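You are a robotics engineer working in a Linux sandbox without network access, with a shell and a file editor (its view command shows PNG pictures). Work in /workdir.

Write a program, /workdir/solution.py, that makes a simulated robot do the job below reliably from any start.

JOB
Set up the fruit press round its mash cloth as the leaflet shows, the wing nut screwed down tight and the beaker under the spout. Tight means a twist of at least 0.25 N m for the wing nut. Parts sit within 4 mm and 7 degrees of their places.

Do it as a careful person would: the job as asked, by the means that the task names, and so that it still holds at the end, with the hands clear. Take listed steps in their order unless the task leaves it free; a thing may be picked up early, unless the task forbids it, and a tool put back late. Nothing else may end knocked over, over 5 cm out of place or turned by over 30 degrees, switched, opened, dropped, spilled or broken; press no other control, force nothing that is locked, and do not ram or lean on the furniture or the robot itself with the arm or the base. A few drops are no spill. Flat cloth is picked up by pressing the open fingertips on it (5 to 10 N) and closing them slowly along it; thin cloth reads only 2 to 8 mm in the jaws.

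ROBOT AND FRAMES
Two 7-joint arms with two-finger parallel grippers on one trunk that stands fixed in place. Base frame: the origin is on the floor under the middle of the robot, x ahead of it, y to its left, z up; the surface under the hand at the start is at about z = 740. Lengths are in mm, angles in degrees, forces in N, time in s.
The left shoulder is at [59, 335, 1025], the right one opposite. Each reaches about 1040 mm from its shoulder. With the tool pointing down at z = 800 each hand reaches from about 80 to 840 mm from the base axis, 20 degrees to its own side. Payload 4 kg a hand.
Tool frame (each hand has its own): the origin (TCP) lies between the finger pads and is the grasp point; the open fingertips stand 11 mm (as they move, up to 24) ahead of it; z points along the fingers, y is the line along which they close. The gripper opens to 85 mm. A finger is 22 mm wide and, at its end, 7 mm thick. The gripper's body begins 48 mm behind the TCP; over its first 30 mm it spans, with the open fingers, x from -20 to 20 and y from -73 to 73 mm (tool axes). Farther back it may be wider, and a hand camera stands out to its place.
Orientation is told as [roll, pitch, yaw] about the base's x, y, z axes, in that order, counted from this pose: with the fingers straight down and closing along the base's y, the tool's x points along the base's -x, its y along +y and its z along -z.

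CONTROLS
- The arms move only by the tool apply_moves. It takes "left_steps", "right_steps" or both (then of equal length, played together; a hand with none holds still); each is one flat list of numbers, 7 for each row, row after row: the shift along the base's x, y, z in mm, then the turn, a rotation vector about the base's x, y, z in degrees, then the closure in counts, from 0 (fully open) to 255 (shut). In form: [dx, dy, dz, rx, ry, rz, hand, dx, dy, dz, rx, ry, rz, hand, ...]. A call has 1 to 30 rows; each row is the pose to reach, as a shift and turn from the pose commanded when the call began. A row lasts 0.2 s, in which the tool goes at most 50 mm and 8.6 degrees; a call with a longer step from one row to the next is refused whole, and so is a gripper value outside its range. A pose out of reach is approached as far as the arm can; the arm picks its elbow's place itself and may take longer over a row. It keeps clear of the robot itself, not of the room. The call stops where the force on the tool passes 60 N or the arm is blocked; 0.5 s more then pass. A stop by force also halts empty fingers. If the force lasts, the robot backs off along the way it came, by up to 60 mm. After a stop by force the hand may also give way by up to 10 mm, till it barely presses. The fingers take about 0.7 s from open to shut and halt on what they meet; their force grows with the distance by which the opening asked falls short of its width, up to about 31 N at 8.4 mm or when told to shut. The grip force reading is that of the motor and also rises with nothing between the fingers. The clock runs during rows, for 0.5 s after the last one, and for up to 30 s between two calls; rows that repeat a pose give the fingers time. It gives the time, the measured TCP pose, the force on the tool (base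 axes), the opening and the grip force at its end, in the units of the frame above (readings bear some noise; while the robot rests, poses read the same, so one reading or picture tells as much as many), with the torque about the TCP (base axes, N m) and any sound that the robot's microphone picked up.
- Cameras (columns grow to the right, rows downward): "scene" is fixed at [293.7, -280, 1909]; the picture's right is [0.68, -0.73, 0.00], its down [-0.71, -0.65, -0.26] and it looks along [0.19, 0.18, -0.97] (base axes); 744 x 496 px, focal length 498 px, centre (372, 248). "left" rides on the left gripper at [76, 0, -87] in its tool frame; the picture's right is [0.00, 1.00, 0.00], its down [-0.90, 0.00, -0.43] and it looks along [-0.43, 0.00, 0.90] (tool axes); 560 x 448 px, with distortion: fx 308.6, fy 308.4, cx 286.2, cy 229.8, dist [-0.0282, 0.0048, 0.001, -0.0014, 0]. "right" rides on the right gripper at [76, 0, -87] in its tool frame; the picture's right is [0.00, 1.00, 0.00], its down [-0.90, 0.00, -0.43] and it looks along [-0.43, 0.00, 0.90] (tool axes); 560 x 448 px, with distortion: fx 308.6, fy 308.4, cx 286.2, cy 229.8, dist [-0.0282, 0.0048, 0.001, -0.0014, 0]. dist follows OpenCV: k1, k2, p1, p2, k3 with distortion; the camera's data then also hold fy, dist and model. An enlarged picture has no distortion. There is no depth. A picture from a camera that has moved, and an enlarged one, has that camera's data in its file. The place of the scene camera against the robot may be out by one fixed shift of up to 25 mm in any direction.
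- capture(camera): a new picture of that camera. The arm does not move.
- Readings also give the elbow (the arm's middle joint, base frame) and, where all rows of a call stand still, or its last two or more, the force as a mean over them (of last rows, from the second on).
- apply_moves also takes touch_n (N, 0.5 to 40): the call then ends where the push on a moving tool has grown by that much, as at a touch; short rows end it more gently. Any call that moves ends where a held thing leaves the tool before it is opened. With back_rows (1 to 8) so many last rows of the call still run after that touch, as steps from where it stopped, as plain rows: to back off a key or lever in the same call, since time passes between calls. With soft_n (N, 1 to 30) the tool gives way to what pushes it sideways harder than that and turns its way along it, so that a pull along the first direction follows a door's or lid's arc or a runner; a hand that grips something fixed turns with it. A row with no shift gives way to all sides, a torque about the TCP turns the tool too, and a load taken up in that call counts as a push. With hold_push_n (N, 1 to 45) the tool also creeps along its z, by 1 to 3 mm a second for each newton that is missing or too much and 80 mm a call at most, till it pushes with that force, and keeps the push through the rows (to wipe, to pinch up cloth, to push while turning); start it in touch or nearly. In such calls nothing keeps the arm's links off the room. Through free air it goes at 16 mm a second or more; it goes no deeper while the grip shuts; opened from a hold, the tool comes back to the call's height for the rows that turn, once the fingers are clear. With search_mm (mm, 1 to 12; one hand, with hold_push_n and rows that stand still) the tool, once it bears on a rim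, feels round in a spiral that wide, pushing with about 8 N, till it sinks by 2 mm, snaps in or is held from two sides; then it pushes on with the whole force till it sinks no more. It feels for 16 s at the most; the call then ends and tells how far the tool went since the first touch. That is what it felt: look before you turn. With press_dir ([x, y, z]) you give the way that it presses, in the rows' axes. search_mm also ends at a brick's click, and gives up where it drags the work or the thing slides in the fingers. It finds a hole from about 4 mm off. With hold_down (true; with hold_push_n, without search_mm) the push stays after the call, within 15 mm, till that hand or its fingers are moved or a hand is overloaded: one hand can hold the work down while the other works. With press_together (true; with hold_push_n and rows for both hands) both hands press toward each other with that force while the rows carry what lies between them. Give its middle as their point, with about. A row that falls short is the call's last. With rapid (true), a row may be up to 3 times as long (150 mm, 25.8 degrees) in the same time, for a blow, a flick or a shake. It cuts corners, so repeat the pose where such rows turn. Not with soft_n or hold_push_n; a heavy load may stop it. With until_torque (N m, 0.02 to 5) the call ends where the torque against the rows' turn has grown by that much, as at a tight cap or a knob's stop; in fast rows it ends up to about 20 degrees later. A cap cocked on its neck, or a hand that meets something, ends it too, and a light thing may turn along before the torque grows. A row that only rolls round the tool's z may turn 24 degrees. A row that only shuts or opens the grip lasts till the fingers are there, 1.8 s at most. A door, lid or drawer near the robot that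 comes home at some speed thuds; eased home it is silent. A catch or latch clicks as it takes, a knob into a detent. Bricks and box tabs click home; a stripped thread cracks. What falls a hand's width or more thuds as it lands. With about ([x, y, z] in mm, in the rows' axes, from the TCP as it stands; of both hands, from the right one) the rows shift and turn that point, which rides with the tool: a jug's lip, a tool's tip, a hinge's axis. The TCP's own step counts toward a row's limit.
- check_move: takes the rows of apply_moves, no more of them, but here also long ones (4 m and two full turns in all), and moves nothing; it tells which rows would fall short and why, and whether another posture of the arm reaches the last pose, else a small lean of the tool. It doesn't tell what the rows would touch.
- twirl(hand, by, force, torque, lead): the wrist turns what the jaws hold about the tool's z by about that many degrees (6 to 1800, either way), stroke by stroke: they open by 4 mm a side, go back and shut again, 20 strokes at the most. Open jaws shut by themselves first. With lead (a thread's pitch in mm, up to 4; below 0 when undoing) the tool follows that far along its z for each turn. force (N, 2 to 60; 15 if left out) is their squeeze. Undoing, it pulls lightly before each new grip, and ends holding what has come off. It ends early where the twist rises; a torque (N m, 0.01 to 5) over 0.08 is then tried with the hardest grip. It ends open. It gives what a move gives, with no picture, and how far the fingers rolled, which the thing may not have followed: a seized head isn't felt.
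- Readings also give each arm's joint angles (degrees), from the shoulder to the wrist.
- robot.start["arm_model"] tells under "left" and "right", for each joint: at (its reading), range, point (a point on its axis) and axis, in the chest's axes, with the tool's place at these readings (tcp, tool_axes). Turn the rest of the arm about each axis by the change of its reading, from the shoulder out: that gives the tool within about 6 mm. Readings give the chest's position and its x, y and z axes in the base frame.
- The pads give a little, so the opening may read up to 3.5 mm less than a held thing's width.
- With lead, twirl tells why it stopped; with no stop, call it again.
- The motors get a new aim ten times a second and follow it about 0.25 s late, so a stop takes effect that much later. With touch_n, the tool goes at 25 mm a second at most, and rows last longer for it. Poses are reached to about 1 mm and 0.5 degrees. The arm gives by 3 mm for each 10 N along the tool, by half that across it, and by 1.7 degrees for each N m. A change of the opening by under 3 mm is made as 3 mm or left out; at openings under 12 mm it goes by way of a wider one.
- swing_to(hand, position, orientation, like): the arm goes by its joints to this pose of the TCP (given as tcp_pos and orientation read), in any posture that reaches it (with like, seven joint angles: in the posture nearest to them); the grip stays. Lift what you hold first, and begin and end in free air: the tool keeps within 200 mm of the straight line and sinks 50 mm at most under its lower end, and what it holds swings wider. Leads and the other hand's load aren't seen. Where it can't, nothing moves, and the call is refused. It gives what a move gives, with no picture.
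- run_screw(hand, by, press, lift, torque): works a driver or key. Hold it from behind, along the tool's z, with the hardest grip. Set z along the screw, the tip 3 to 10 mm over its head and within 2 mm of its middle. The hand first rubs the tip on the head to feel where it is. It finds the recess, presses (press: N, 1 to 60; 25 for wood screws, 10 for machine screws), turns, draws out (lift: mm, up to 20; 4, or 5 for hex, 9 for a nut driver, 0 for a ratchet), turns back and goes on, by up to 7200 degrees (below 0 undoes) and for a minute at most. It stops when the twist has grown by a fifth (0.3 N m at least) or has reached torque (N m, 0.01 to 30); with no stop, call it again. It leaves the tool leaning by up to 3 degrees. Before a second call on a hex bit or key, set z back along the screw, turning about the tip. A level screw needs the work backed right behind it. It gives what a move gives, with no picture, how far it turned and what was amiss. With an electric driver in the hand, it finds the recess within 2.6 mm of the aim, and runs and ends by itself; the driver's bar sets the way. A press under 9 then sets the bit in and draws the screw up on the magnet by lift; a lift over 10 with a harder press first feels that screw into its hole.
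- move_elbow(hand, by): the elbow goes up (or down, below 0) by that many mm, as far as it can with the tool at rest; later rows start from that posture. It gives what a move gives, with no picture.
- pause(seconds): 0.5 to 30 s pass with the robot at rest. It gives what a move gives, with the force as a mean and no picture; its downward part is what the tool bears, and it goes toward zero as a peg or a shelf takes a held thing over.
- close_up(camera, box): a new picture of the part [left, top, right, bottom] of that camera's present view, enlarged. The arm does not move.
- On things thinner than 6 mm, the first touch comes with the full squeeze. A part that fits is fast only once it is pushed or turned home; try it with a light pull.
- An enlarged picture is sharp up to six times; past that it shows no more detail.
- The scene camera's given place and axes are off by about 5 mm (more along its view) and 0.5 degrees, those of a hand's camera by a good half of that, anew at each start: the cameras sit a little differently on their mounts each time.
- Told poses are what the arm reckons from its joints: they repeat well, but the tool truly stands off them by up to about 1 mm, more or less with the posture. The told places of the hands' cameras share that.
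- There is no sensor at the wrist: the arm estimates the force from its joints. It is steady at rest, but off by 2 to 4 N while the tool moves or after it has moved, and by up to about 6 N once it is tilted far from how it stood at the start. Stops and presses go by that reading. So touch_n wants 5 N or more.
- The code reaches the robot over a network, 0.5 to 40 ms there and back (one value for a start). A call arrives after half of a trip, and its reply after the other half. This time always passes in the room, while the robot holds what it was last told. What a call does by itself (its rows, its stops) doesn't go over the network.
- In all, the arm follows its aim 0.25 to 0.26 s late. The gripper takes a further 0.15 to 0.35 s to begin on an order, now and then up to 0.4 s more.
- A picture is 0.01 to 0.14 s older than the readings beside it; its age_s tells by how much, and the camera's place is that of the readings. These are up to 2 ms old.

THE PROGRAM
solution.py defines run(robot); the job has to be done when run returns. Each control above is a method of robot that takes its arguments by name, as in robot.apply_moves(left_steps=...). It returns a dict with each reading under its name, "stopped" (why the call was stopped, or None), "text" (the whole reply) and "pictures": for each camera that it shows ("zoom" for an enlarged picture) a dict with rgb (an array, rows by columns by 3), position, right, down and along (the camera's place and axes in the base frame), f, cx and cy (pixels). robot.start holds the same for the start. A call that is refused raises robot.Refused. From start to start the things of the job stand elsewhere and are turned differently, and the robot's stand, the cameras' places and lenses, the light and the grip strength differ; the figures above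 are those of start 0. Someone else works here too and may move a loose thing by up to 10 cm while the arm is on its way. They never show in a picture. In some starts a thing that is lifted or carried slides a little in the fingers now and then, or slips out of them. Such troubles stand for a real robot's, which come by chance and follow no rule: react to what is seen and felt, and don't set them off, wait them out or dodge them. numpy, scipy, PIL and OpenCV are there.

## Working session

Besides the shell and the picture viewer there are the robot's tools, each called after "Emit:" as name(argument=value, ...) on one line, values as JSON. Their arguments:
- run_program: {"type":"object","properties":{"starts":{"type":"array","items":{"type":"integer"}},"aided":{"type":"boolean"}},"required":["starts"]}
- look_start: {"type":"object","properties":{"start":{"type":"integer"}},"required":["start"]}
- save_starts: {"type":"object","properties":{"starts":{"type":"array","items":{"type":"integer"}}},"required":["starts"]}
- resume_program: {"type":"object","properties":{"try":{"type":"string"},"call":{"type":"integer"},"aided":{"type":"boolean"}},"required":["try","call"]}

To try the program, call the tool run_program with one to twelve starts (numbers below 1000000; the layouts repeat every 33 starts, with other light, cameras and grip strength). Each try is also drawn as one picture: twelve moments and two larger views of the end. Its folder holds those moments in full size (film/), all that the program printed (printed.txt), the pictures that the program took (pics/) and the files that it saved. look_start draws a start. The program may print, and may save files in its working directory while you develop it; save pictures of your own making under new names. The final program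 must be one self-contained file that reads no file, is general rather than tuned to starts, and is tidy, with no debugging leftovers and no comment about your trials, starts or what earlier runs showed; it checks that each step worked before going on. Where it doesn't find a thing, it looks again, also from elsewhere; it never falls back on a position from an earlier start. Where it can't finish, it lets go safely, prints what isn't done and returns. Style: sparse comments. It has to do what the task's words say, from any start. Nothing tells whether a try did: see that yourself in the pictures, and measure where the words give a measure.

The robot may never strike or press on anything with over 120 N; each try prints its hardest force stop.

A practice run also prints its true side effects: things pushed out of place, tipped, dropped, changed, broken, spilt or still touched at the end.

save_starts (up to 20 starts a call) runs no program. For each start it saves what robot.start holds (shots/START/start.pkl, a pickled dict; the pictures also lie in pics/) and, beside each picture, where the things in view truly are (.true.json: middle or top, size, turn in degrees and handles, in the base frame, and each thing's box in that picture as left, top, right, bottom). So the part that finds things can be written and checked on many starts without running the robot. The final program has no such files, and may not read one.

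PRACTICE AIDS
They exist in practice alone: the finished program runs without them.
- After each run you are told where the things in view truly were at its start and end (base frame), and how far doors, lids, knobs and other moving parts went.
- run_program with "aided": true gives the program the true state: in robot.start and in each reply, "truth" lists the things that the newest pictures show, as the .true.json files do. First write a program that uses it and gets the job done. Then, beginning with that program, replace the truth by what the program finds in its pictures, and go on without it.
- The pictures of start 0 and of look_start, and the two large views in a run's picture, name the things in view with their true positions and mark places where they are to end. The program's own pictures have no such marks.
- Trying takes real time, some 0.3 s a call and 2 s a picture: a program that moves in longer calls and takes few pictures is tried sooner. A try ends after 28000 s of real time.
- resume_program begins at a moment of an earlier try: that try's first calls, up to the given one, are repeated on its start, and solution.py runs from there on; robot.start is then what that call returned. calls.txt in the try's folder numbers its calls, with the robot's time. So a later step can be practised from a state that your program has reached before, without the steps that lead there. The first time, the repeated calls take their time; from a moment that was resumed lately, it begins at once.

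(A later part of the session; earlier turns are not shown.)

```bash
cd /workdir; cat src/25_hand.py src/30_view.py src/35_fit.py
```

```text
# ---------------------------------------------------------------- the robot's own geometry

SHOULDER = np.array([60.0, 330.0, 1024.7])
UPPER_ARM, FOREARM, HAND_LENGTH = 421.0, 314.3, 309.5
LENS = np.array([76.0, 0.0, -87.0])
LENS_TILT = 25.5
OPEN = 85.2
SIDES = {"left": 1, "right": -1}


def fingertip(gap):
    """How far the fingertips stand ahead of the TCP at this opening."""
    return np.sqrt(57.0 ** 2 - (37.0 - (OPEN - gap) / 2) ** 2) - 32.4


def finger_outlines(gap):
    """Outlines in the tool's (y, z), with their half widths along x, of one finger's pieces."""
    y, z = gap / 2, fingertip(gap)
    swing = np.radians(45.0 * (OPEN - gap) / OPEN - 7)
    knuckle = np.array([30.6 + 31.7 * np.cos(swing), -83.0 + 31.7 * np.sin(swing)])
    joint = np.array([y + 6.0, z - 44.0])
    return [(rectangle(y, y + 7, z - 37.5, z), 11.0),
            (rectangle(y + 7, y + 13.5, z - 42, z - 6.5), 8.5),
            (np.array([(y + 13.5, z - 39), (y + 13.5, z - 54), (y + 28, z - 54), (y + 28, z - 44.5)]), 13.5),
            (np.r_[arc(6.5, count=8, centre=(y + 25, z - 50)), arc(6.5, count=8, centre=knuckle)], 13.5),
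            (np.r_[arc(6.0, count=8, centre=joint), arc(6.0, count=8, centre=(13, -77))], 15.5)]


@functools.lru_cache(maxsize=None)
def gripper_shape(gap):
    """The fingers as the hand's own camera sees them."""
    shape = Shape(1.5)
    for side in (0, 180):
        frame = turn(z=side) @ turn(z=90) @ turn(x=90)
        for outline, half in finger_outlines(gap):
            shape.prism(outline, -half, half, frame, "dark", edges="")
    shape.prism(rectangle(-20, 20, -38, 38), -100, -48, paint="dark", edges="")
    return shape.finish()


@functools.lru_cache(maxsize=None)
def gripper_balls(gap):
    """Balls (x, y, z, radius) in the tool's frame that stand for the hand, its camera and the wrist."""
    balls = []
    for outline, half in finger_outlines(gap):
        ring = outline[ConvexHull(outline).vertices]
        for a, b in zip(ring, np.roll(ring, -1, 0)):
            for s in np.arange(0, 1, 1 / np.ceil(np.linalg.norm(b - a) / 8)):
                y, z = a + s * (b - a)
                balls += [(x, k * y, z, 0) for x in (-half, 0, half) for k in (1, -1)]
    for z, width, half in ((-54, 18, 13.5), (-66, 27, 13.5), (-78, 35, 13.5), (-92, 32, 10)):
        balls += [(x, y, z, 6) for x in (-half, half) for y in np.linspace(-width, width, 7)]
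    balls += [(x, y, -108, 9) for x, y in arc(29, count=12)]
    balls += [(-44, y, z, 13) for y in (-7, 7) for z in (-93, -116)]
    balls += [(82, 0, -100, 22), (55, 0, -116, 9), (60, -22, -160, 28), (60, 22, -160, 28)]
    balls += [(0, 0, -z, 42) for z in range(140, 320, 28)]
    return np.array(balls, float)


def posture(side, poses):
    """Wrist distance, the last three joint angles and the elbow for these tool poses, elbow up."""
    mirror = np.array([1.0, side, 1.0])
    axes = poses[..., :3, :3] * mirror[:, None] * mirror
    wrist = poses[..., :3, 3] * mirror - HAND_LENGTH * axes[..., 2] - SHOULDER
    span = np.linalg.norm(wrist, axis=-1)
    out = unit(wrist)
    rise = unit(UP - out[..., 2:] * out)
    cos = np.clip((UPPER_ARM ** 2 + span ** 2 - FOREARM ** 2) / (2 * UPPER_ARM * span), -1, 1)[..., None]
    elbow = UPPER_ARM * (cos * out + np.sqrt(1 - cos ** 2) * rise)
    fore, hinge = unit(wrist - elbow), np.cross(rise, out)
    local = np.stack([np.cross(hinge, fore), hinge, fore], -2) @ (axes * [-1, -1, 1])
    roll = np.degrees(np.arctan2(local[..., 1, 2], local[..., 0, 2]))
    bend = np.degrees(np.arccos(np.clip(local[..., 2, 2], -1, 1)))
    spin = np.degrees(np.arctan2(local[..., 2, 1], -local[..., 2, 0]))
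    return span, roll, bend, spin, (elbow + SHOULDER) * mirror


def strain(side, poses, in_passing=False):
    """Zero for a pose that comes easily to the arm, one at the edge of what it should be asked."""
    span, roll, bend, spin, _ = posture(side, poses)
    terms = [(span - 660) / 58, (310 - span) / 40, (bend - 100) / 12, (35 - bend) / 20, (np.abs(roll) - 70) / 35]
    if in_passing:
        return np.maximum(np.max(terms, axis=0), 0) / 1.12
    return np.maximum(np.max(terms + [(np.abs(spin) - 140) / 27], axis=0), 0)


def bearing(side, position):
    return np.degrees(np.arctan2(position[..., 1] - side * SHOULDER[1], position[..., 0] - SHOULDER[0]))


def to_course(side, pose, last_joint=None):
    """Position, spin and lean of a pose; the spin counts from the wrist's stop, so blends never cross it."""
    pointing = pose[:3, 2]
    lean = Rotation.from_rotvec(unit(np.cross(-UP, pointing)) * np.arccos(np.clip(-pointing[2], -1, 1)))
    yaw = heading(lean.inv().as_matrix() @ pose[:3, :3] @ DOWNWARD)
    rough = 180 - side * (posture(side, pose)[3] if last_joint is None else last_joint)
    spin = rough + wrap(yaw - bearing(side, pose[:3, 3]) - rough)
    return np.r_[pose[:3, 3], spin, (lean.as_rotvec(degrees=True) @ turn(z=yaw)[:3, :3])[:2]]


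def from_course(side, courses):
    courses = np.atleast_2d(courses)
    yaw = courses[:, 3] + bearing(side, courses[:, :3])
    turns = (Rotation.from_rotvec(yaw[:, None] * UP, degrees=True)
             * Rotation.from_rotvec(np.c_[courses[:, 4:], np.zeros(len(courses))], degrees=True))
    poses = np.tile(np.eye(4), (len(courses), 1, 1))
    poses[:, :3, :3] = turns.as_matrix() @ DOWNWARD
    poses[:, :3, 3] = courses[:, :3]
    return poses


def tool_pose(position, yaw, pitch=0.0):
    pose = shift(*position) @ turn(z=yaw) @ turn(y=pitch)
    pose[:3, :3] = pose[:3, :3] @ DOWNWARD
    return pose


def viewpoint(target, distance, yaw, elevation, above_centre=8.0):
    """The tool pose whose camera looks at the target from this distance, heading and elevation."""
    pose = tool_pose((0, 0, 0), yaw, LENS_TILT - 90 + elevation - above_centre)
    eye = target - distance * (turn(z=yaw) @ turn(y=elevation))[:3, 0]
    pose[:3, 3] = eye - pose[:3, :3] @ LENS
    return pose


# ---------------------------------------------------------------- pictures

def ramp(x, low, high):
    return np.clip((x - low) / (high - low), 0, 1)


class Camera:
    """What has been learnt of a camera: how it sits on its mount, its lens and its colour cast."""

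    def __init__(self):
        self.mount, self.zoom, self.casts = np.eye(4), 1.0, []


class View:
    """A picture and the pose of its camera, whose axes are right, down and along."""

    def __init__(self, picture, camera):
        self.camera = camera
        self.rgb = np.asarray(picture["rgb"])
        self.height, self.width = self.rgb.shape[:2]
        self.told = np.eye(4)
        axes = np.array([picture[k] for k in ("right", "down", "along")], float).T
        self.told[:3, :3] = Rotation.from_matrix(axes).as_matrix()
        self.told[:3, 3] = picture["position"]
        self.focal = np.array([picture["f"], picture.get("fy", picture["f"])], float)
        self.centre = np.array([picture["cx"], picture["cy"]], float)
        self.dist = picture.get("dist")
        self.tones = cv2.GaussianBlur(np.sqrt(self.rgb.astype(np.float32) + 4), (0, 0), 0.8)
        self.screens = []

    @property
    def pose(self):
        return self.told @ self.camera.mount

    @property
    def eye(self):
        return self.pose[:3, 3]

    def project(self, points):
        local = apply(inverse(self.pose), points)
        x, y = np.moveaxis(local[..., :2] / np.maximum(local[..., 2:], 1.0), -1, 0)
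        if self.dist is not None:
            k1, k2, p1, p2, k3 = self.dist
            r2 = np.minimum(x * x + y * y, 3.0)
            g = 1 + r2 * (k1 + r2 * (k2 + r2 * k3))
            x, y = (x * g + 2 * p1 * x * y + p2 * (r2 + 2 * x * x), y * g + p1 * (r2 + 2 * y * y) + 2 * p2 * x * y)
        return np.stack([x, y], -1) * self.focal * self.camera.zoom + self.centre

    def scale(self, point):
        """Pixels to the millimetre at this point."""
        return self.focal[0] / max((point - self.eye) @ self.pose[:3, 2], 30.0)

    def at_height(self, pixel, z):
        """The point at this height that shows in this pixel."""
        aim = np.array(pixel, float)
        for _ in range(3):
            ray = self.pose[:3, :3] @ np.r_[(aim - self.centre) / self.focal, 1]
            aim += pixel - self.project(self.eye + 100 * ray)
        return self.eye + ray * (z - self.eye[2]) / min(ray[2], -1e-3)

    def inside(self, pixels, border=2):
        return ((pixels > border) & (pixels < [self.width - border, self.height - border])).all(-1)

    def read(self, image, pixels):
        grid = (pixels - 0.5).astype(np.float32)
        return cv2.remap(image, grid[..., 0], grid[..., 1], cv2.INTER_LINEAR, borderMode=cv2.BORDER_REPLICATE)

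    def hidden(self, points, screens):
        out = np.zeros(len(points), bool)
        for shape, pose, margin in screens:
            back = inverse(pose)
            local, eye = apply(back, points), apply(back, self.eye)
            sight = eye - local
            along = np.clip(((shape.middle - local) * sight).sum(1) / (sight * sight).sum(1), 0, 1)
            near = np.linalg.norm(local + along[:, None] * sight - shape.middle, axis=1) < shape.radius + margin
            near &= ~out
            if near.any():
                out[near] = shape.hides(local[near], eye, margin)
        return out

    def visible(self, shape, pose, screens=()):
        index = shape.facing(apply(inverse(pose), self.eye))
        points = apply(pose, shape.points[index])
        ahead = (points - self.eye) @ self.pose[:3, 2] > 20
        keep = ahead & self.inside(self.project(points))
        index, points = index[keep], points[keep]
        return index[~self.hidden(points, list(screens) + self.screens)]

    def profiles(self, shape, pose, index, reach):
        """Pixels and normals of these edge samples, and the edge strength across each, pixel by pixel."""
        points = apply(pose, shape.points[index])
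        pixels = self.project(points)
        along = unit(self.project(points + 0.5 * shape.tangents[index] @ pose[:3, :3].T) - pixels)
        across = along[:, ::-1] * [1, -1]
        grid = pixels[:, None] + np.arange(-reach - 1, reach + 2)[:, None] * across[:, None]
        tones = sum(self.read(self.tones, grid + s * along[:, None]) for s in (-1.5, 0, 1.5)) / 3
        change = (tones[:, 2:] - tones[:, :-2]) / 2
        grey = change.mean(2, keepdims=True)
        return pixels, across, np.sqrt(grey[..., 0] ** 2 + 2.0 * ((change - grey) ** 2).sum(2))

    def learn_cast(self):
        """The table's colour, taken from the bluer part of what lies at its height."""
        grid = np.mgrid[400:800:8, -500:500:8, TABLE:TABLE + 1].reshape(3, -1).T
        grid = grid[self.inside(self.project(grid))]
        grid = grid[~self.hidden(grid, self.screens)]
        if len(grid) > 200:
            tones = self.read(cv2.blur(self.rgb, (5, 5)), self.project(grid)[None])[0] + 8.0
            warmth = tones[:, 0] / tones[:, 2]
            low, high = np.percentile(warmth, [10, 40])
            self.camera.casts.append(np.median(tones[(warmth >= low) & (warmth <= high)], 0))

    def colours(self):
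        """For each paint, how likely each pixel is to show it."""
        smooth = cv2.GaussianBlur(self.rgb.astype(np.float32), (0, 0), 0.6) + 8
        tones = np.log(smooth / np.median(self.camera.casts, 0).astype(np.float32))
        light, rg, gb = tones.mean(2), tones[..., 0] - tones[..., 1], tones[..., 1] - tones[..., 2]
        red = ramp(rg - gb, 0.2, 0.4)
        green = ramp(-rg, 0.1, 0.25) * ramp(gb, 0.05, 0.2)
        bleached = 0.14 * ramp(smooth.max(2), 215, 255)
        wood = ramp(rg + gb + bleached, 0.27, 0.45) * (1 - red) * (1 - green)
        blue = ramp(-rg - gb, 0.1, 0.3)
        plain = (1 - red) * (1 - green) * (1 - wood) * (1 - blue)
        table = (plain > 0.5) & (np.abs(light) < 0.45)
        light = light - (np.median(light[table]) if table.any() else 0)
        return dict(red=red, green=green, wood=wood, blue=blue, dark=plain * ramp(-light, 0.35, 0.7),
                    paper=np.maximum(ramp(light, 0.1, 0.3), red + wood))

    def paint(self, shape, pose, canvas, inks, scale=1.0, corner=(0, 0)):
        """Fills the outline of each solid on the canvas with its ink, the lowest first."""
        points = apply(pose, shape.corners)
        depths = (points - self.eye) @ self.pose[:3, 2]
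        pixels = ((self.project(points) - corner) * scale - 0.5).clip(-4000, 4000)
        pixels = np.round(pixels * 16).astype(np.int32)
        for k in np.argsort([points[part, 2].mean() for part in shape.parts]):
            part = shape.parts[k]
            if depths[part].max() > 25:
                cv2.fillConvexPoly(canvas, cv2.convexHull(pixels[part][depths[part] > 5]), inks[k], shift=4)
        return canvas

    def clear_of(self, screens):
        """One where neither the fingers nor these other things show."""
        free = np.ones((self.height, self.width), np.uint8)
        for shape, pose, _ in list(screens) + self.screens:
            self.paint(shape, pose, free, [0] * len(shape.parts))
        return cv2.erode(free, np.ones((5, 5), np.uint8)).astype(np.float32)


# ---------------------------------------------------------------- fitting shapes to pictures

ON_TABLE = np.array([8, 8, 0.4, 0.15, 0.15, 8])


def edge_pull(view, shape, pose, index, blur):
    """How far each edge sample is from an edge of the picture, its weight, and how that changes as it moves."""
    points = apply(pose, shape.points[index])
    scale = view.scale(apply(pose, shape.middle))
    blur = max(blur * scale, 0.9)
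    reach = int(2.2 * blur + 3)
    pixels, across, strength = view.profiles(shape, pose, index, reach)
    before, middle, after = strength[:, :-2], strength[:, 1:-1], strength[:, 2:]
    peaks = np.where((middle >= before) & (middle > after), ramp(middle, 0.06, 0.6), 0)
    offsets = np.arange(1 - reach, reach) + np.clip(
        0.5 * (before - after) / np.minimum(before - 2 * middle + after, -1e-6), -0.5, 0.5)
    votes = np.sqrt(peaks) * np.exp(-0.5 * (offsets / blur) ** 2)
    best = np.arange(len(index)), votes.argmax(1)
    trust = votes[best] ** 2 / (votes.sum(1) + 0.05)
    length = np.minimum(shape.lengths[index] * scale / 10, 1)
    weights = trust * length / (0.15 + 0.25 * blur ** 2 + (0.15 * scale) ** 2)
    slopes = np.stack([((view.project(points + 0.05 * e) - pixels) * across).sum(1) for e in np.eye(3)], 1) / 0.05
    return offsets[best], weights, slopes, points, votes[best]


def twist_rows(slopes, points, frame):
    return np.c_[slopes @ frame[:3, :3], np.radians(np.cross(points - frame[:3, 3], slopes)) @ frame[:3, :3]]


def nudge(frame, twist):
    """The motion that shifts and turns things along and about the axes of this frame."""
    return frame @ moved(np.eye(4), twist) @ inverse(frame)


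def refine(views, things, spread, screens, frame, reach=3.0, twist=np.zeros(6)):
    """The motion, within spread along the frame's axes, that fits these things' edges best, and the fit."""
    for step, blur in enumerate(np.r_[np.geomspace(reach, 0.35, 6), 0.35]):
        motion = nudge(frame, twist)
        if step in (0, 3):
            seen = [(view, thing, view.visible(thing.shape, motion @ thing.pose, screens + screens_of(things, thing)))
                    for view in views for thing in things]
        normal, target, votes = np.diag(1 / spread ** 2), -twist / spread ** 2, []
        for view, thing, index in seen:
            if len(index) > 3:
                offsets, weights, slopes, points, vote = edge_pull(view, thing.shape, motion @ thing.pose, index, blur)
                rows = twist_rows(slopes, points, shift(*(frame[:3, :3] @ twist[:3])) @ frame)
                normal, target = normal + rows.T @ (rows * weights[:, None]), target + rows.T @ (weights * offsets)
                votes.append(vote)
        if not votes:
            return np.eye(4), 0.0
        twist = twist + np.linalg.solve(normal, target)
    return nudge(frame, twist), np.concatenate(votes).mean()


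def settle(views, thing, screens, spread=ON_TABLE, reach=3.0):
    """Fits a thing that lies still to the views; tells how well its edges fit."""
    frame = shift(*apply(thing.pose, thing.shape.middle))
    motion, fit = refine(views, [thing], spread, screens, frame, reach)
    thing.pose = motion @ thing.pose
    return fit


def calibrate(views, things):
    """Fits the cameras' mounts and lenses together with the poses of the things that they show."""
    cameras = list(dict.fromkeys(view.camera for view in views))
    seen = [(view, k, view.visible(thing.shape, thing.pose, screens_of(things, thing)))
            for view in views for k, thing in enumerate(things)]
    spread = np.r_[np.tile([4, 4, 4, 0.5, 0.5, 0.5, 0.006], len(cameras)), np.tile(ON_TABLE, len(things))]
    total = np.zeros(len(spread))
    for blur in (2.5, 2.0, 1.5, 1.0, 0.7, 0.5, 0.35, 0.35):
        normal, target = np.diag(1 / spread ** 2), -total / spread ** 2
        frames = [shift(*thing.pose[:3, 3]) for thing in things]
        for view, k, index in seen:
            if len(index) > 20:
                offsets, weights, slopes, points, _ = edge_pull(view, things[k].shape, things[k].pose, index, blur)
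                depths = (points - view.eye) @ view.pose[:3, 2]
                rows = np.c_[-twist_rows(slopes, points, view.pose), -(slopes @ view.pose[:3, 2]) * depths,
                             twist_rows(slopes, points, frames[k])]
                columns = np.r_[7 * cameras.index(view.camera) + np.arange(7), 7 * len(cameras) + 6 * k + np.arange(6)]
                normal[np.ix_(columns, columns)] += rows.T @ (rows * weights[:, None])
                target[columns] += rows.T @ (weights * offsets)
        step = np.linalg.solve(normal, target)
        total += step
        for camera, change in zip(cameras, step[:7 * len(cameras)].reshape(-1, 7)):
            camera.mount = camera.mount @ moved(np.eye(4), change[:6])
            camera.zoom *= 1 + change[6]
        for thing, frame, change in zip(things, frames, step[7 * len(cameras):].reshape(-1, 6)):
            thing.pose = nudge(frame, change) @ thing.pose


def screens_of(things, but=None):
    return [(thing.shape, thing.pose, 0.3) for thing in things if thing is not but]


# ---------------------------------------------------------------- finding things by colour and outline

class Patch:
    """The part of a view round some pixels, shrunk so that outlines can be matched against it quickly."""

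    def __init__(self, view, kind, free, pixel, scale, slack=0.0):
        self.view, self.kind = view, kind
        self.scale = min(1.0, 40 / (kind.shape.radius * scale))
        self.half = int(1.45 * kind.shape.radius * scale * self.scale) + 6
        self.slack = int(slack * self.scale)
        size = 2 * (self.half + self.slack)
        warp = np.c_[np.eye(2) * self.scale, size / 2 - 0.5 + (0.5 - np.asarray(pixel)) * self.scale]

        def cut(image):
            return cv2.warpAffine(cv2.GaussianBlur(image, (0, 0), 0.4 / self.scale), warp, (size, size))

        self.pixel, self.free = np.asarray(pixel), cut(free)
        self.maps = {paint: cut(view.colours[paint] * free) for paint in kind.paints}

    def masks(self, pose):
        inks = [1 + (self.kind.paints.index(p) + 1 if p in self.kind.paints else 0) for p in self.kind.shape.paints]
        canvas = np.zeros((2 * self.half,) * 2, np.uint8)
        corner = self.view.project(apply(pose, self.kind.shape.middle)) - self.half / self.scale
        self.view.paint(self.kind.shape, pose, canvas, inks, self.scale, corner)
        near = cv2.dilate((canvas > 0).astype(np.float32), np.ones((3, 3), np.uint8))
        ring = cv2.dilate(near, np.ones((7, 7), np.uint8)) - near
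        return [(canvas == k + 2).astype(np.float32) for k in range(len(self.kind.paints))], ring

    def match(self, pose):
        """The best score that this pose reaches when shifted over the table, and the shifted pose."""
        masks, ring = self.masks(pose)
        area = sum(mask.sum() for mask in masks) + 1e-6
        score = sum(cv2.matchTemplate(2 * self.maps[paint] - self.free, mask, cv2.TM_CCORR)
                    for paint, mask in zip(self.kind.paints, masks)) / area
        score -= cv2.matchTemplate(sum(self.maps.values()), ring, cv2.TM_CCORR) / (ring.sum() + 1e-6)
        _, best, _, place = cv2.minMaxLoc(score)
        middle = apply(pose, self.kind.shape.middle)
        found = self.view.at_height(self.pixel + (np.array(place) - self.slack) / self.scale, middle[2])
        return best, shift(*(found - middle)) @ pose


def colour_fit(views, kind, pose, screens):
    """How well the colours in and round the outline fit, and in how many whole views that was seen."""
    total = count = 0.0
    for view in views:
        middle = apply(pose, kind.shape.middle)
        if (middle - view.eye) @ view.pose[:3, 2] > 40 and view.inside(view.project(middle), -60):
            patch = Patch(view, kind, view.clear_of(screens), view.project(middle), view.scale(middle))
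            masks, ring = patch.masks(pose)
            shown = sum((mask * patch.free).sum() for mask in masks)
            if shown > 3:
                inside = sum((mask * patch.maps[paint]).sum() for paint, mask in zip(kind.paints, masks)) / shown
                outside = (ring * sum(patch.maps.values())).sum() / max((ring * patch.free).sum(), 0.3 * ring.sum())
                share = (shown / sum(mask.sum() for mask in masks)) ** 2
                total, count = total + share * (inside - outside), count + share
    return total / max(count, 1e-6), count


def sightings(view, kind, rests, screens, floor):
    """Scores and poses of the likeliest place of this kind in each patch of its colour."""
    free = view.clear_of(screens)
    marked = (view.colours[kind.paints[0]] * free > 0.5).astype(np.uint8)
    marked = cv2.morphologyEx(marked, cv2.MORPH_CLOSE, np.ones((5, 5), np.uint8))
    for left, top, width, height, area in cv2.connectedComponentsWithStats(marked)[2][1:]:
        pixel = np.array([left + width / 2, top + height / 2])
        middle = view.at_height(pixel, floor + apply(rests[0], kind.shape.middle)[2])
        scale = view.scale(middle)
        if not (200 < middle[0] < 1100 and abs(middle[1]) < 800 and area > kind.least_area * scale ** 2):
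            continue
        size = kind.shape.radius * scale
        patch = Patch(view, kind, free, pixel, scale, max(max(width, height) / 2 - 0.4 * size, 0.45 * size))
        for rest in rests:
            lying = shift(*middle[:2], floor) @ shift(*-apply(rest, kind.shape.middle)[:2])
            period = kind.period if tilt(rest) < 1 else 360
            about = shift(*middle)
            best = max((patch.match(nudge(about, [0, 0, 0, 0, 0, yaw]) @ lying @ rest)
                        for yaw in range(0, period, 15)), key=lambda found: found[0])
            if best[0] > 0.15:
                about = shift(*apply(best[1], kind.shape.middle))
                yield max((patch.match(nudge(about, [0, 0, 0, 0, 0, yaw]) @ best[1]) for yaw in range(-9, 10, 3)),
                          key=lambda found: found[0])


def find(views, kind, count, known, rests=None, floor=None):
    """Up to count things of this kind that the views show, besides the known ones."""
    found = []
    while len(found) < count:
        screens, scored = screens_of(known + found), []
        seen = [sighting for view in views
                for sighting in sightings(view, kind, rests or [kind.upright], screens, floor or TABLE)]
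        for _, pose in sorted(seen, key=lambda sighting: -sighting[0])[:10 * count]:
            if not any(alike(kind, pose, other.pose) for _, other in scored):
                thing = Thing(kind, pose)
                edges = settle(views, thing, screens, ON_TABLE * [1, 1, 3, 2, 2, 1], 5)
                colours, shown = colour_fit(views, kind, thing.pose, screens)
                note(f"  {kind.name} {thing.pose[:2, 3].round()} {heading(thing.pose):.0f} {_:.2f} e{edges:.2f} c{colours:.2f} n{shown:.1f}")  # dev
                scored.append((edges * colours * min(shown / 0.5, 1), thing))
        before = len(found)
        for score, thing in sorted(scored, key=lambda entry: -entry[0]):
            if score > kind.least_score and len(found) < count and not any(overlap(thing, t) for t in known + found):
                found.append(thing)
        if len(found) == before:
            break
    return found


def alike(kind, a, b, distance=10, angle=12):
    steps = [difference(a @ same, b) for same in likenesses(kind)]
    return any(np.linalg.norm(s[:3]) < distance and np.linalg.norm(s[3:]) < angle for s in steps)


def overlap(a, b):
    return any((y.shape.distance(apply(inverse(y.pose) @ x.pose, x.shape.points)) < -1).mean() > 0.04
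               for x, y in ((a, b), (b, a))) or a.kind is b.kind and alike(a.kind, a.pose, b.pose)
```

```bash
cd /workdir; cat src/40_plan.py src/45_places.py
```

```text
# ---------------------------------------------------------------- grips

class Grip:
    """A way to pinch a part: the tool's pose in the part's frame."""

    def __init__(self, pose, width, cost):
        self.pose, self.width, self.cost = pose, width, cost


def pinches(frame, width, face, anchors, cost=0.0):
    """Grips that close along the frame's y on a face (x0, x1, z0, z1), leaning every way about that line."""
    x0, x1, z0, z1 = face
    spots = np.stack(np.meshgrid(np.linspace(x0, x1, 25), [0.0], np.linspace(z0, z1, 11)), -1).reshape(-1, 3)
    area = (x1 - x0) * (z1 - z0)
    for (x, z), lean, bite, flip in itertools.product(anchors, range(-180, 180, 8), (-1, 2, 5, 8), (0, 180)):
        tip = shift(x, 0, z) @ turn(y=lean + 4) @ turn(y=180) @ turn(z=flip) @ shift(z=bite)
        local = apply(inverse(tip), spots)
        held = ((np.abs(local[:, 0]) < 11) & (local[:, 2] < 0) & (local[:, 2] > -37)).mean() * area / min(area, 280)
        if held > 0.35:
            yield Grip(frame @ tip @ shift(z=-fingertip(width)), width, cost + 3 * max(1 - held, 0) ** 2 + abs(x) / 90)


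@functools.lru_cache(maxsize=None)
def grips_of(kind):
    across, along = turn(z=90), (0, 12, -12, 22, -22, 29, -29)
    families = {
        BASKET: [(turn(z=25.2 * k) @ shift(59.9) @ across, 7, (-10, 10, 70, 92), [(0, 83)], 0.25 * k * k)
                 for k in range(-2, 3)],
        BOARD: [(shift(NOTCH) @ across, 14, (-40, 40, 12, 25), [(x, 19) for x in along])],
        BLOCK: [(np.eye(4), 14, (-40, 40, 1.5, 18.5), [(x, 11) for x in along]),
                (across, 80, (-7, 7, 0, 20), [(0, 10)], 2.5)],
        PLATE: [(np.eye(4), 30, (-1, 1, 9, 20), [(0, 13)])],
        NUT: [(np.eye(4), 27.6, (-1, 1, 2, 18), [(0, 9)])],
        STAPLE: [(across, 30, (-3, 3, 3, 16), [(0, 9)]), (np.eye(4), 6, (-15, 15, 4, 16), [(0, 10)], 0.3)],
        BEAKER: [(np.eye(4), 49.5, (-1, 1, 26, 49), [(0, 33), (6, 33), (-6, 33)]),
                 (shift(y=21.5), 6, (-8, 8, 36, 52), [(0, 42)], 2.0)]}
    return [grip for family in families[kind] for grip in pinches(*family)]


# ---------------------------------------------------------------- clearance and routes

ROOMY = 20.0


def clearance(side, poses, balls, things):
    """For each tool pose, how far the balls it carries and the forearm stay from the things and the table."""
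    poses = np.asarray(poses)
    points = balls[:, :3] @ poses[:, :3, :3].transpose(0, 2, 1) + poses[:, None, :3, 3]
    wrist = poses[:, :3, 3] - HAND_LENGTH * poses[:, :3, 2]
    forearm = np.linspace(wrist, posture(side, poses)[4], 7, axis=1)
    points, radii = np.concatenate([points, forearm], 1), np.r_[balls[:, 3], np.full(7, 52.0)]
    x, y, z = np.moveaxis(points, 2, 0).astype(np.float32)
    gaps = np.minimum((z - radii).min(1) - TABLE, ROOMY)
    reach = (radii + ROOMY).astype(np.float32)
    for thing in things:
        corners = apply(thing.pose, thing.shape.corners).astype(np.float32)
        low, high = corners.min(0), corners.max(0)
        which, ball = np.nonzero((z < high[2] + reach) & (x > low[0] - reach) & (x < high[0] + reach)
                                 & (y > low[1] - reach) & (y < high[1] + reach))
        if len(which):
            distances = thing.shape.distance(apply(inverse(thing.pose), points[which, ball]))
            np.minimum.at(gaps, which, distances - radii[ball] - (10 if thing.kind is LEAFLET else 0))
    return gaps


def hand_balls(gap, load=None, in_hand=None):
    balls = gripper_balls(round(min(gap, OPEN)))
    if load is None:
        return balls
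    points = apply(in_hand, load.points[::max(1, len(load.points) // 250)])
    return np.r_[balls, np.c_[points, np.zeros(len(points))]]


def within_reach(side, course):
    """This course, drawn in toward the shoulder until the arm reaches it."""
    course = course.copy()
    inward = unit(SHOULDER[:2] * [1, side] - course[:2])
    while posture(side, from_course(side, course))[0][0] > 705 and course[0] > 300:
        course[:2] += 8 * inward
    return course


def plan_route(side, start, goal, balls, things, rng):
    """Courses from start to goal that keep in reach, clear of the things and well above the table."""
    ends = from_course(side, [start, goal])
    end_gaps, end_strain = clearance(side, ends, balls, things), strain(side, ends, True).max()

    def lowest(poses):
        return (poses[:, 2, :3] @ balls[:, :3].T - balls[:, 3]).min(1) + poses[:, 2, 3]

    def length(route):
        return np.abs(np.diff(route, axis=0) * [1, 1, 1, 1.5, 2, 2]).max(1)

    def passable(route):
        poses = from_course(side, np.concatenate([np.linspace(a, b, int(d / 12) + 2)
                                                  for a, b, d in zip(route, route[1:], length(route))]))
        if strain(side, poses, True).max() > max(1, end_strain + 0.02):
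            return False
        away = poses[:, None, :3, 3] - ends[:, :3, 3]
        floor = (lowest(ends) - 12 + 0.8 * np.linalg.norm(away[..., :2], axis=2)).min(1)
        if (lowest(poses) < np.minimum(floor, TABLE + 100)).any():
            return False
        need = np.minimum((end_gaps - 1.5 + 0.06 * np.linalg.norm(away, axis=2)).min(1), 18)
        return all((clearance(side, poses[k::4], balls, things) >= need[k::4]).all() for k in range(min(4, len(poses))))

    def above(course, z):
        return within_reach(side, np.r_[course[:2], max(course[2], z), course[3:]])

    routes = [[start, goal]]
    for z in range(860, 1150, 35):
        a, b = above(start, z), above(goal, z)
        routes += [[start, a, goal], [start, b, goal], [start, a, b, goal]]
    for attempt in range(4):
        for route in sorted((np.array(r) for r in routes), key=lambda r: (length(r) + 60).sum()):
            if passable(route):
                return route[np.r_[True, length(route) > 0.01]]
        routes = []
        for _ in range(80):
            z = rng.uniform(880, 1130)
            a, b = (above(c + rng.normal(0, [15, 15, 0, 0, 0, 0]) * attempt, z) for c in (start, goal))
            between = a + rng.uniform(0.2, 0.8) * (b - a) + rng.normal(0, [90, 90, 40, 0, 0, 0])
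            between[4:] *= rng.uniform(1 - 0.3 * attempt, 1)
            routes.append([start, a, within_reach(side, between), b, goal])
    return None


# ---------------------------------------------------------------- choosing how to take a part and put it down

LIFT = 45.0


class Spot:
    """Where a part is to be put: poses that will do, and the way in, as shifts in the base frame."""

    def __init__(self, poses, way_in, slack=3.0):
        self.poses, self.way_in, self.slack = np.asarray(poses), np.asarray(way_in, float), slack


def awkwardness(side, poses, shifts):
    """A cost for tool poses, also when shifted so; infinite where the arm should not try."""
    worst = np.max([strain(side, shift(*s) @ poses) for s in [(0, 0, 0), *shifts]], axis=0)
    lean = np.degrees(np.arccos(np.clip(-poses[..., 2, 2], -1, 1)))
    sight = poses[..., 2, :3] @ unit(LENS)
    cost = 1.5 * worst ** 2 + (lean / 55) ** 2 + 2 * ramp(-sight, -0.8, -0.3)
    return np.where((worst < 1) & (lean < 70) & (side * poses[..., 1, 3] > -400), cost, np.inf)


def tightness(gap):
    return np.where(gap > 1.2, 1.2 * (1 - np.minimum(gap, 6) / 6) ** 2, np.inf)


def pick_opening(side, tool, width, things):
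    """The opening with which to come down round a part, and a cost for how tight that is."""
    path = [raised(tool, dz) for dz in (0, 12, 25, LIFT)]
    options = [(tightness(clearance(side, path, hand_balls(width + 2 * slack), things).min()) + extra,
                min(width + 2 * slack, OPEN)) for slack, extra in ((9, 0), (4.5, 0.4))]
    return min(options)


def ways_out(tool):
    return [unit(UP - tool[:3, 2]), -tool[:3, 2], UP, unit(UP - 3 * tool[:3, 2] * [1, 1, 0])]


def way_out(side, tool, gap, things):
    """The shift that takes the open hand away from a part, and the least clearance on the way."""
    options = []
    for way in ways_out(tool):
        path = np.array([shift(*(d * way)) @ tool for d in (0, 8, 16, 28, 42, 58)])
        if strain(side, path, True).max() < 1:
            gaps = clearance(side, path, hand_balls(gap), things)
            options.append((min(gaps.min(), 2.5) + 0.02 * gaps.sum(), gaps.min(), 58 * way))
    return max(options, key=lambda option: option[0])[1:] if options else (-1.0, 58 * UP)


def put_cost(side, kind, grip, pose, spot, things):
    tool = pose @ grip.pose
    corners = np.r_[spot.way_in, [[0, 0, 0]]]
    path = [shift(*s) @ tool for a, b in zip(corners, corners[1:]) for s in np.linspace(a, b, 3)]
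    gap = clearance(side, path, hand_balls(grip.width), things).min()
    if gap > 1.2:
        gap = min(gap, 2.5 + way_out(side, tool, grip.width + 2 * spot.slack, things + [Thing(kind, pose)])[0],
                  clearance(side, [tool], hand_balls(grip.width + 2 * spot.slack), things)[0] + 1)
    return tightness(gap)


class Move:
    """One part taken by one arm with one grip, from a pose to a pose."""

    def __init__(self, cost, side, grip, source, target):
        self.cost, self.side, self.grip, self.source, self.target = cost, side, grip, source, target


def choose_move(thing, spot, things, sides, bound=np.inf, shunned=()):
    """The best way to bring a thing to a spot in one go, or None; sides maps each arm's side to an extra cost."""
    grips = grips_of(thing.kind)
    poses = np.array([grip.pose for grip in grips])
    sources = thing.pose @ np.array(likenesses(thing.kind))
    others = [other for other in things if other is not thing]
    usable = np.flatnonzero(((spot.poses[:, None] @ poses)[..., 2, 2] < -0.4).any(0))
    queue = []
    for side, extra in sides.items():
        take = awkwardness(side, sources[:, None] @ poses[usable], [LIFT * UP])
        put = awkwardness(side, spot.poses[:, None] @ poses[usable], spot.way_in)
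        for k in np.flatnonzero(np.isfinite(take.min(0) + put.min(0))):
            grip = grips[usable[k]]
            cost = extra + grip.cost + sum(3.0 for old in shunned if np.abs(difference(old.pose, grip.pose)).max() < 10)
            queue.append((cost + take[:, k].min() + put[:, k].min(), cost, side, grip, take[:, k], put[:, k]))
    best = None
    for least, cost, side, grip, take, put in sorted(queue, key=lambda entry: entry[0]):
        if least >= bound:
            break
        put, j = cheapest(put, bound - cost - take.min(),
                          lambda js: clearance(side, spot.poses[js] @ grip.pose,
                                               hand_balls(grip.width + 2 * spot.slack), others) + 1,
                          lambda j: put_cost(side, thing.kind, grip, spot.poses[j], spot, others))
        if j is None:
            continue
        take, i = cheapest(take, bound - cost - put,
                           lambda js: clearance(side, sources[js] @ grip.pose, hand_balls(grip.width + 9), others),
                           lambda i: pick_opening(side, sources[i] @ grip.pose, grip.width, things)[0])
        if cost + put + take < bound:
            best = Move(cost + put + take, side, grip, sources[i], spot.poses[j])
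            bound = best.cost - 0.1
    return best


def cheapest(costs, bound, quick_gaps, full_cost):
    """The least sum under the bound of a known cost and one that is slow to find, and its index."""
    best = np.inf, None
    hopeful = np.flatnonzero(costs < bound)
    if len(hopeful):
        for least, index in sorted(zip(costs[hopeful] + tightness(quick_gaps(hopeful)), hopeful)):
            if least >= min(bound, best[0] - 0.1):
                break
            best = min(best, (costs[index] + full_cost(index), index), key=lambda entry: entry[0])
    return best


# ---------------------------------------------------------------- the leaflet's places, in the base's frame

class Place:
    def __init__(self, name, kind, pose, way_in):
        self.name, self.kind, self.pose, self.way_in = name, kind, pose, np.array(way_in, float)


def pair(name, kind, pose, way_in):
    """Two places opposite each other."""
    return [Place(name, kind, turn(z=yaw) @ pose, apply(turn(z=yaw), way_in)) for yaw in (0, 180)]


LAYER = CLOTH_TOP + BATTEN_TOP - 6
STEPS = [
    pair("basket half", BASKET, shift(z=TRAY_FLOOR), [(34, 0, 50), (30, 0, 22), (1, 0, 19)]),
    pair("staple", STAPLE, shift(0, LUG_HOLE[1], TRAY_FLOOR + LUG_TOP), [(0, 8, 55), (0, 0, 27)]),
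    pair("half board", BOARD, shift(z=CLOTH_TOP), [(28, 0, 45), (25, 0, 28), (0, 0, 25)]),
    pair("lower block", BLOCK, shift(0, NOTCH, LAYER), [(0, 16, 35), (0, 0, 11)]),
    pair("upper block", BLOCK, shift(NOTCH, 0, LAYER + 14) @ turn(z=90), [(16, 0, 35), (0, 0, 11)]),
    [Place("pressure plate", PLATE, shift(z=LAYER + 34), [(0, 0, 62), (0, 0, 47)])],
    [Place("wing nut", NUT, shift(z=SPINDLE_TOP - 3), [(0, 0, 24), (0, 0, 8)])],
    [Place("beaker", BEAKER, shift(*BEAKER_SPOT), [(0, -19, 32), (0, -18, 6), (0, 0, 5)])]]


def spot_of(place, base):
    turns = [turn(z=yaw) for yaw in range(0, 360, 15)] if place.kind is NUT else likenesses(place.kind)
    return Spot(base @ place.pose @ np.array(turns), place.way_in @ base[:3, :3].T)
```

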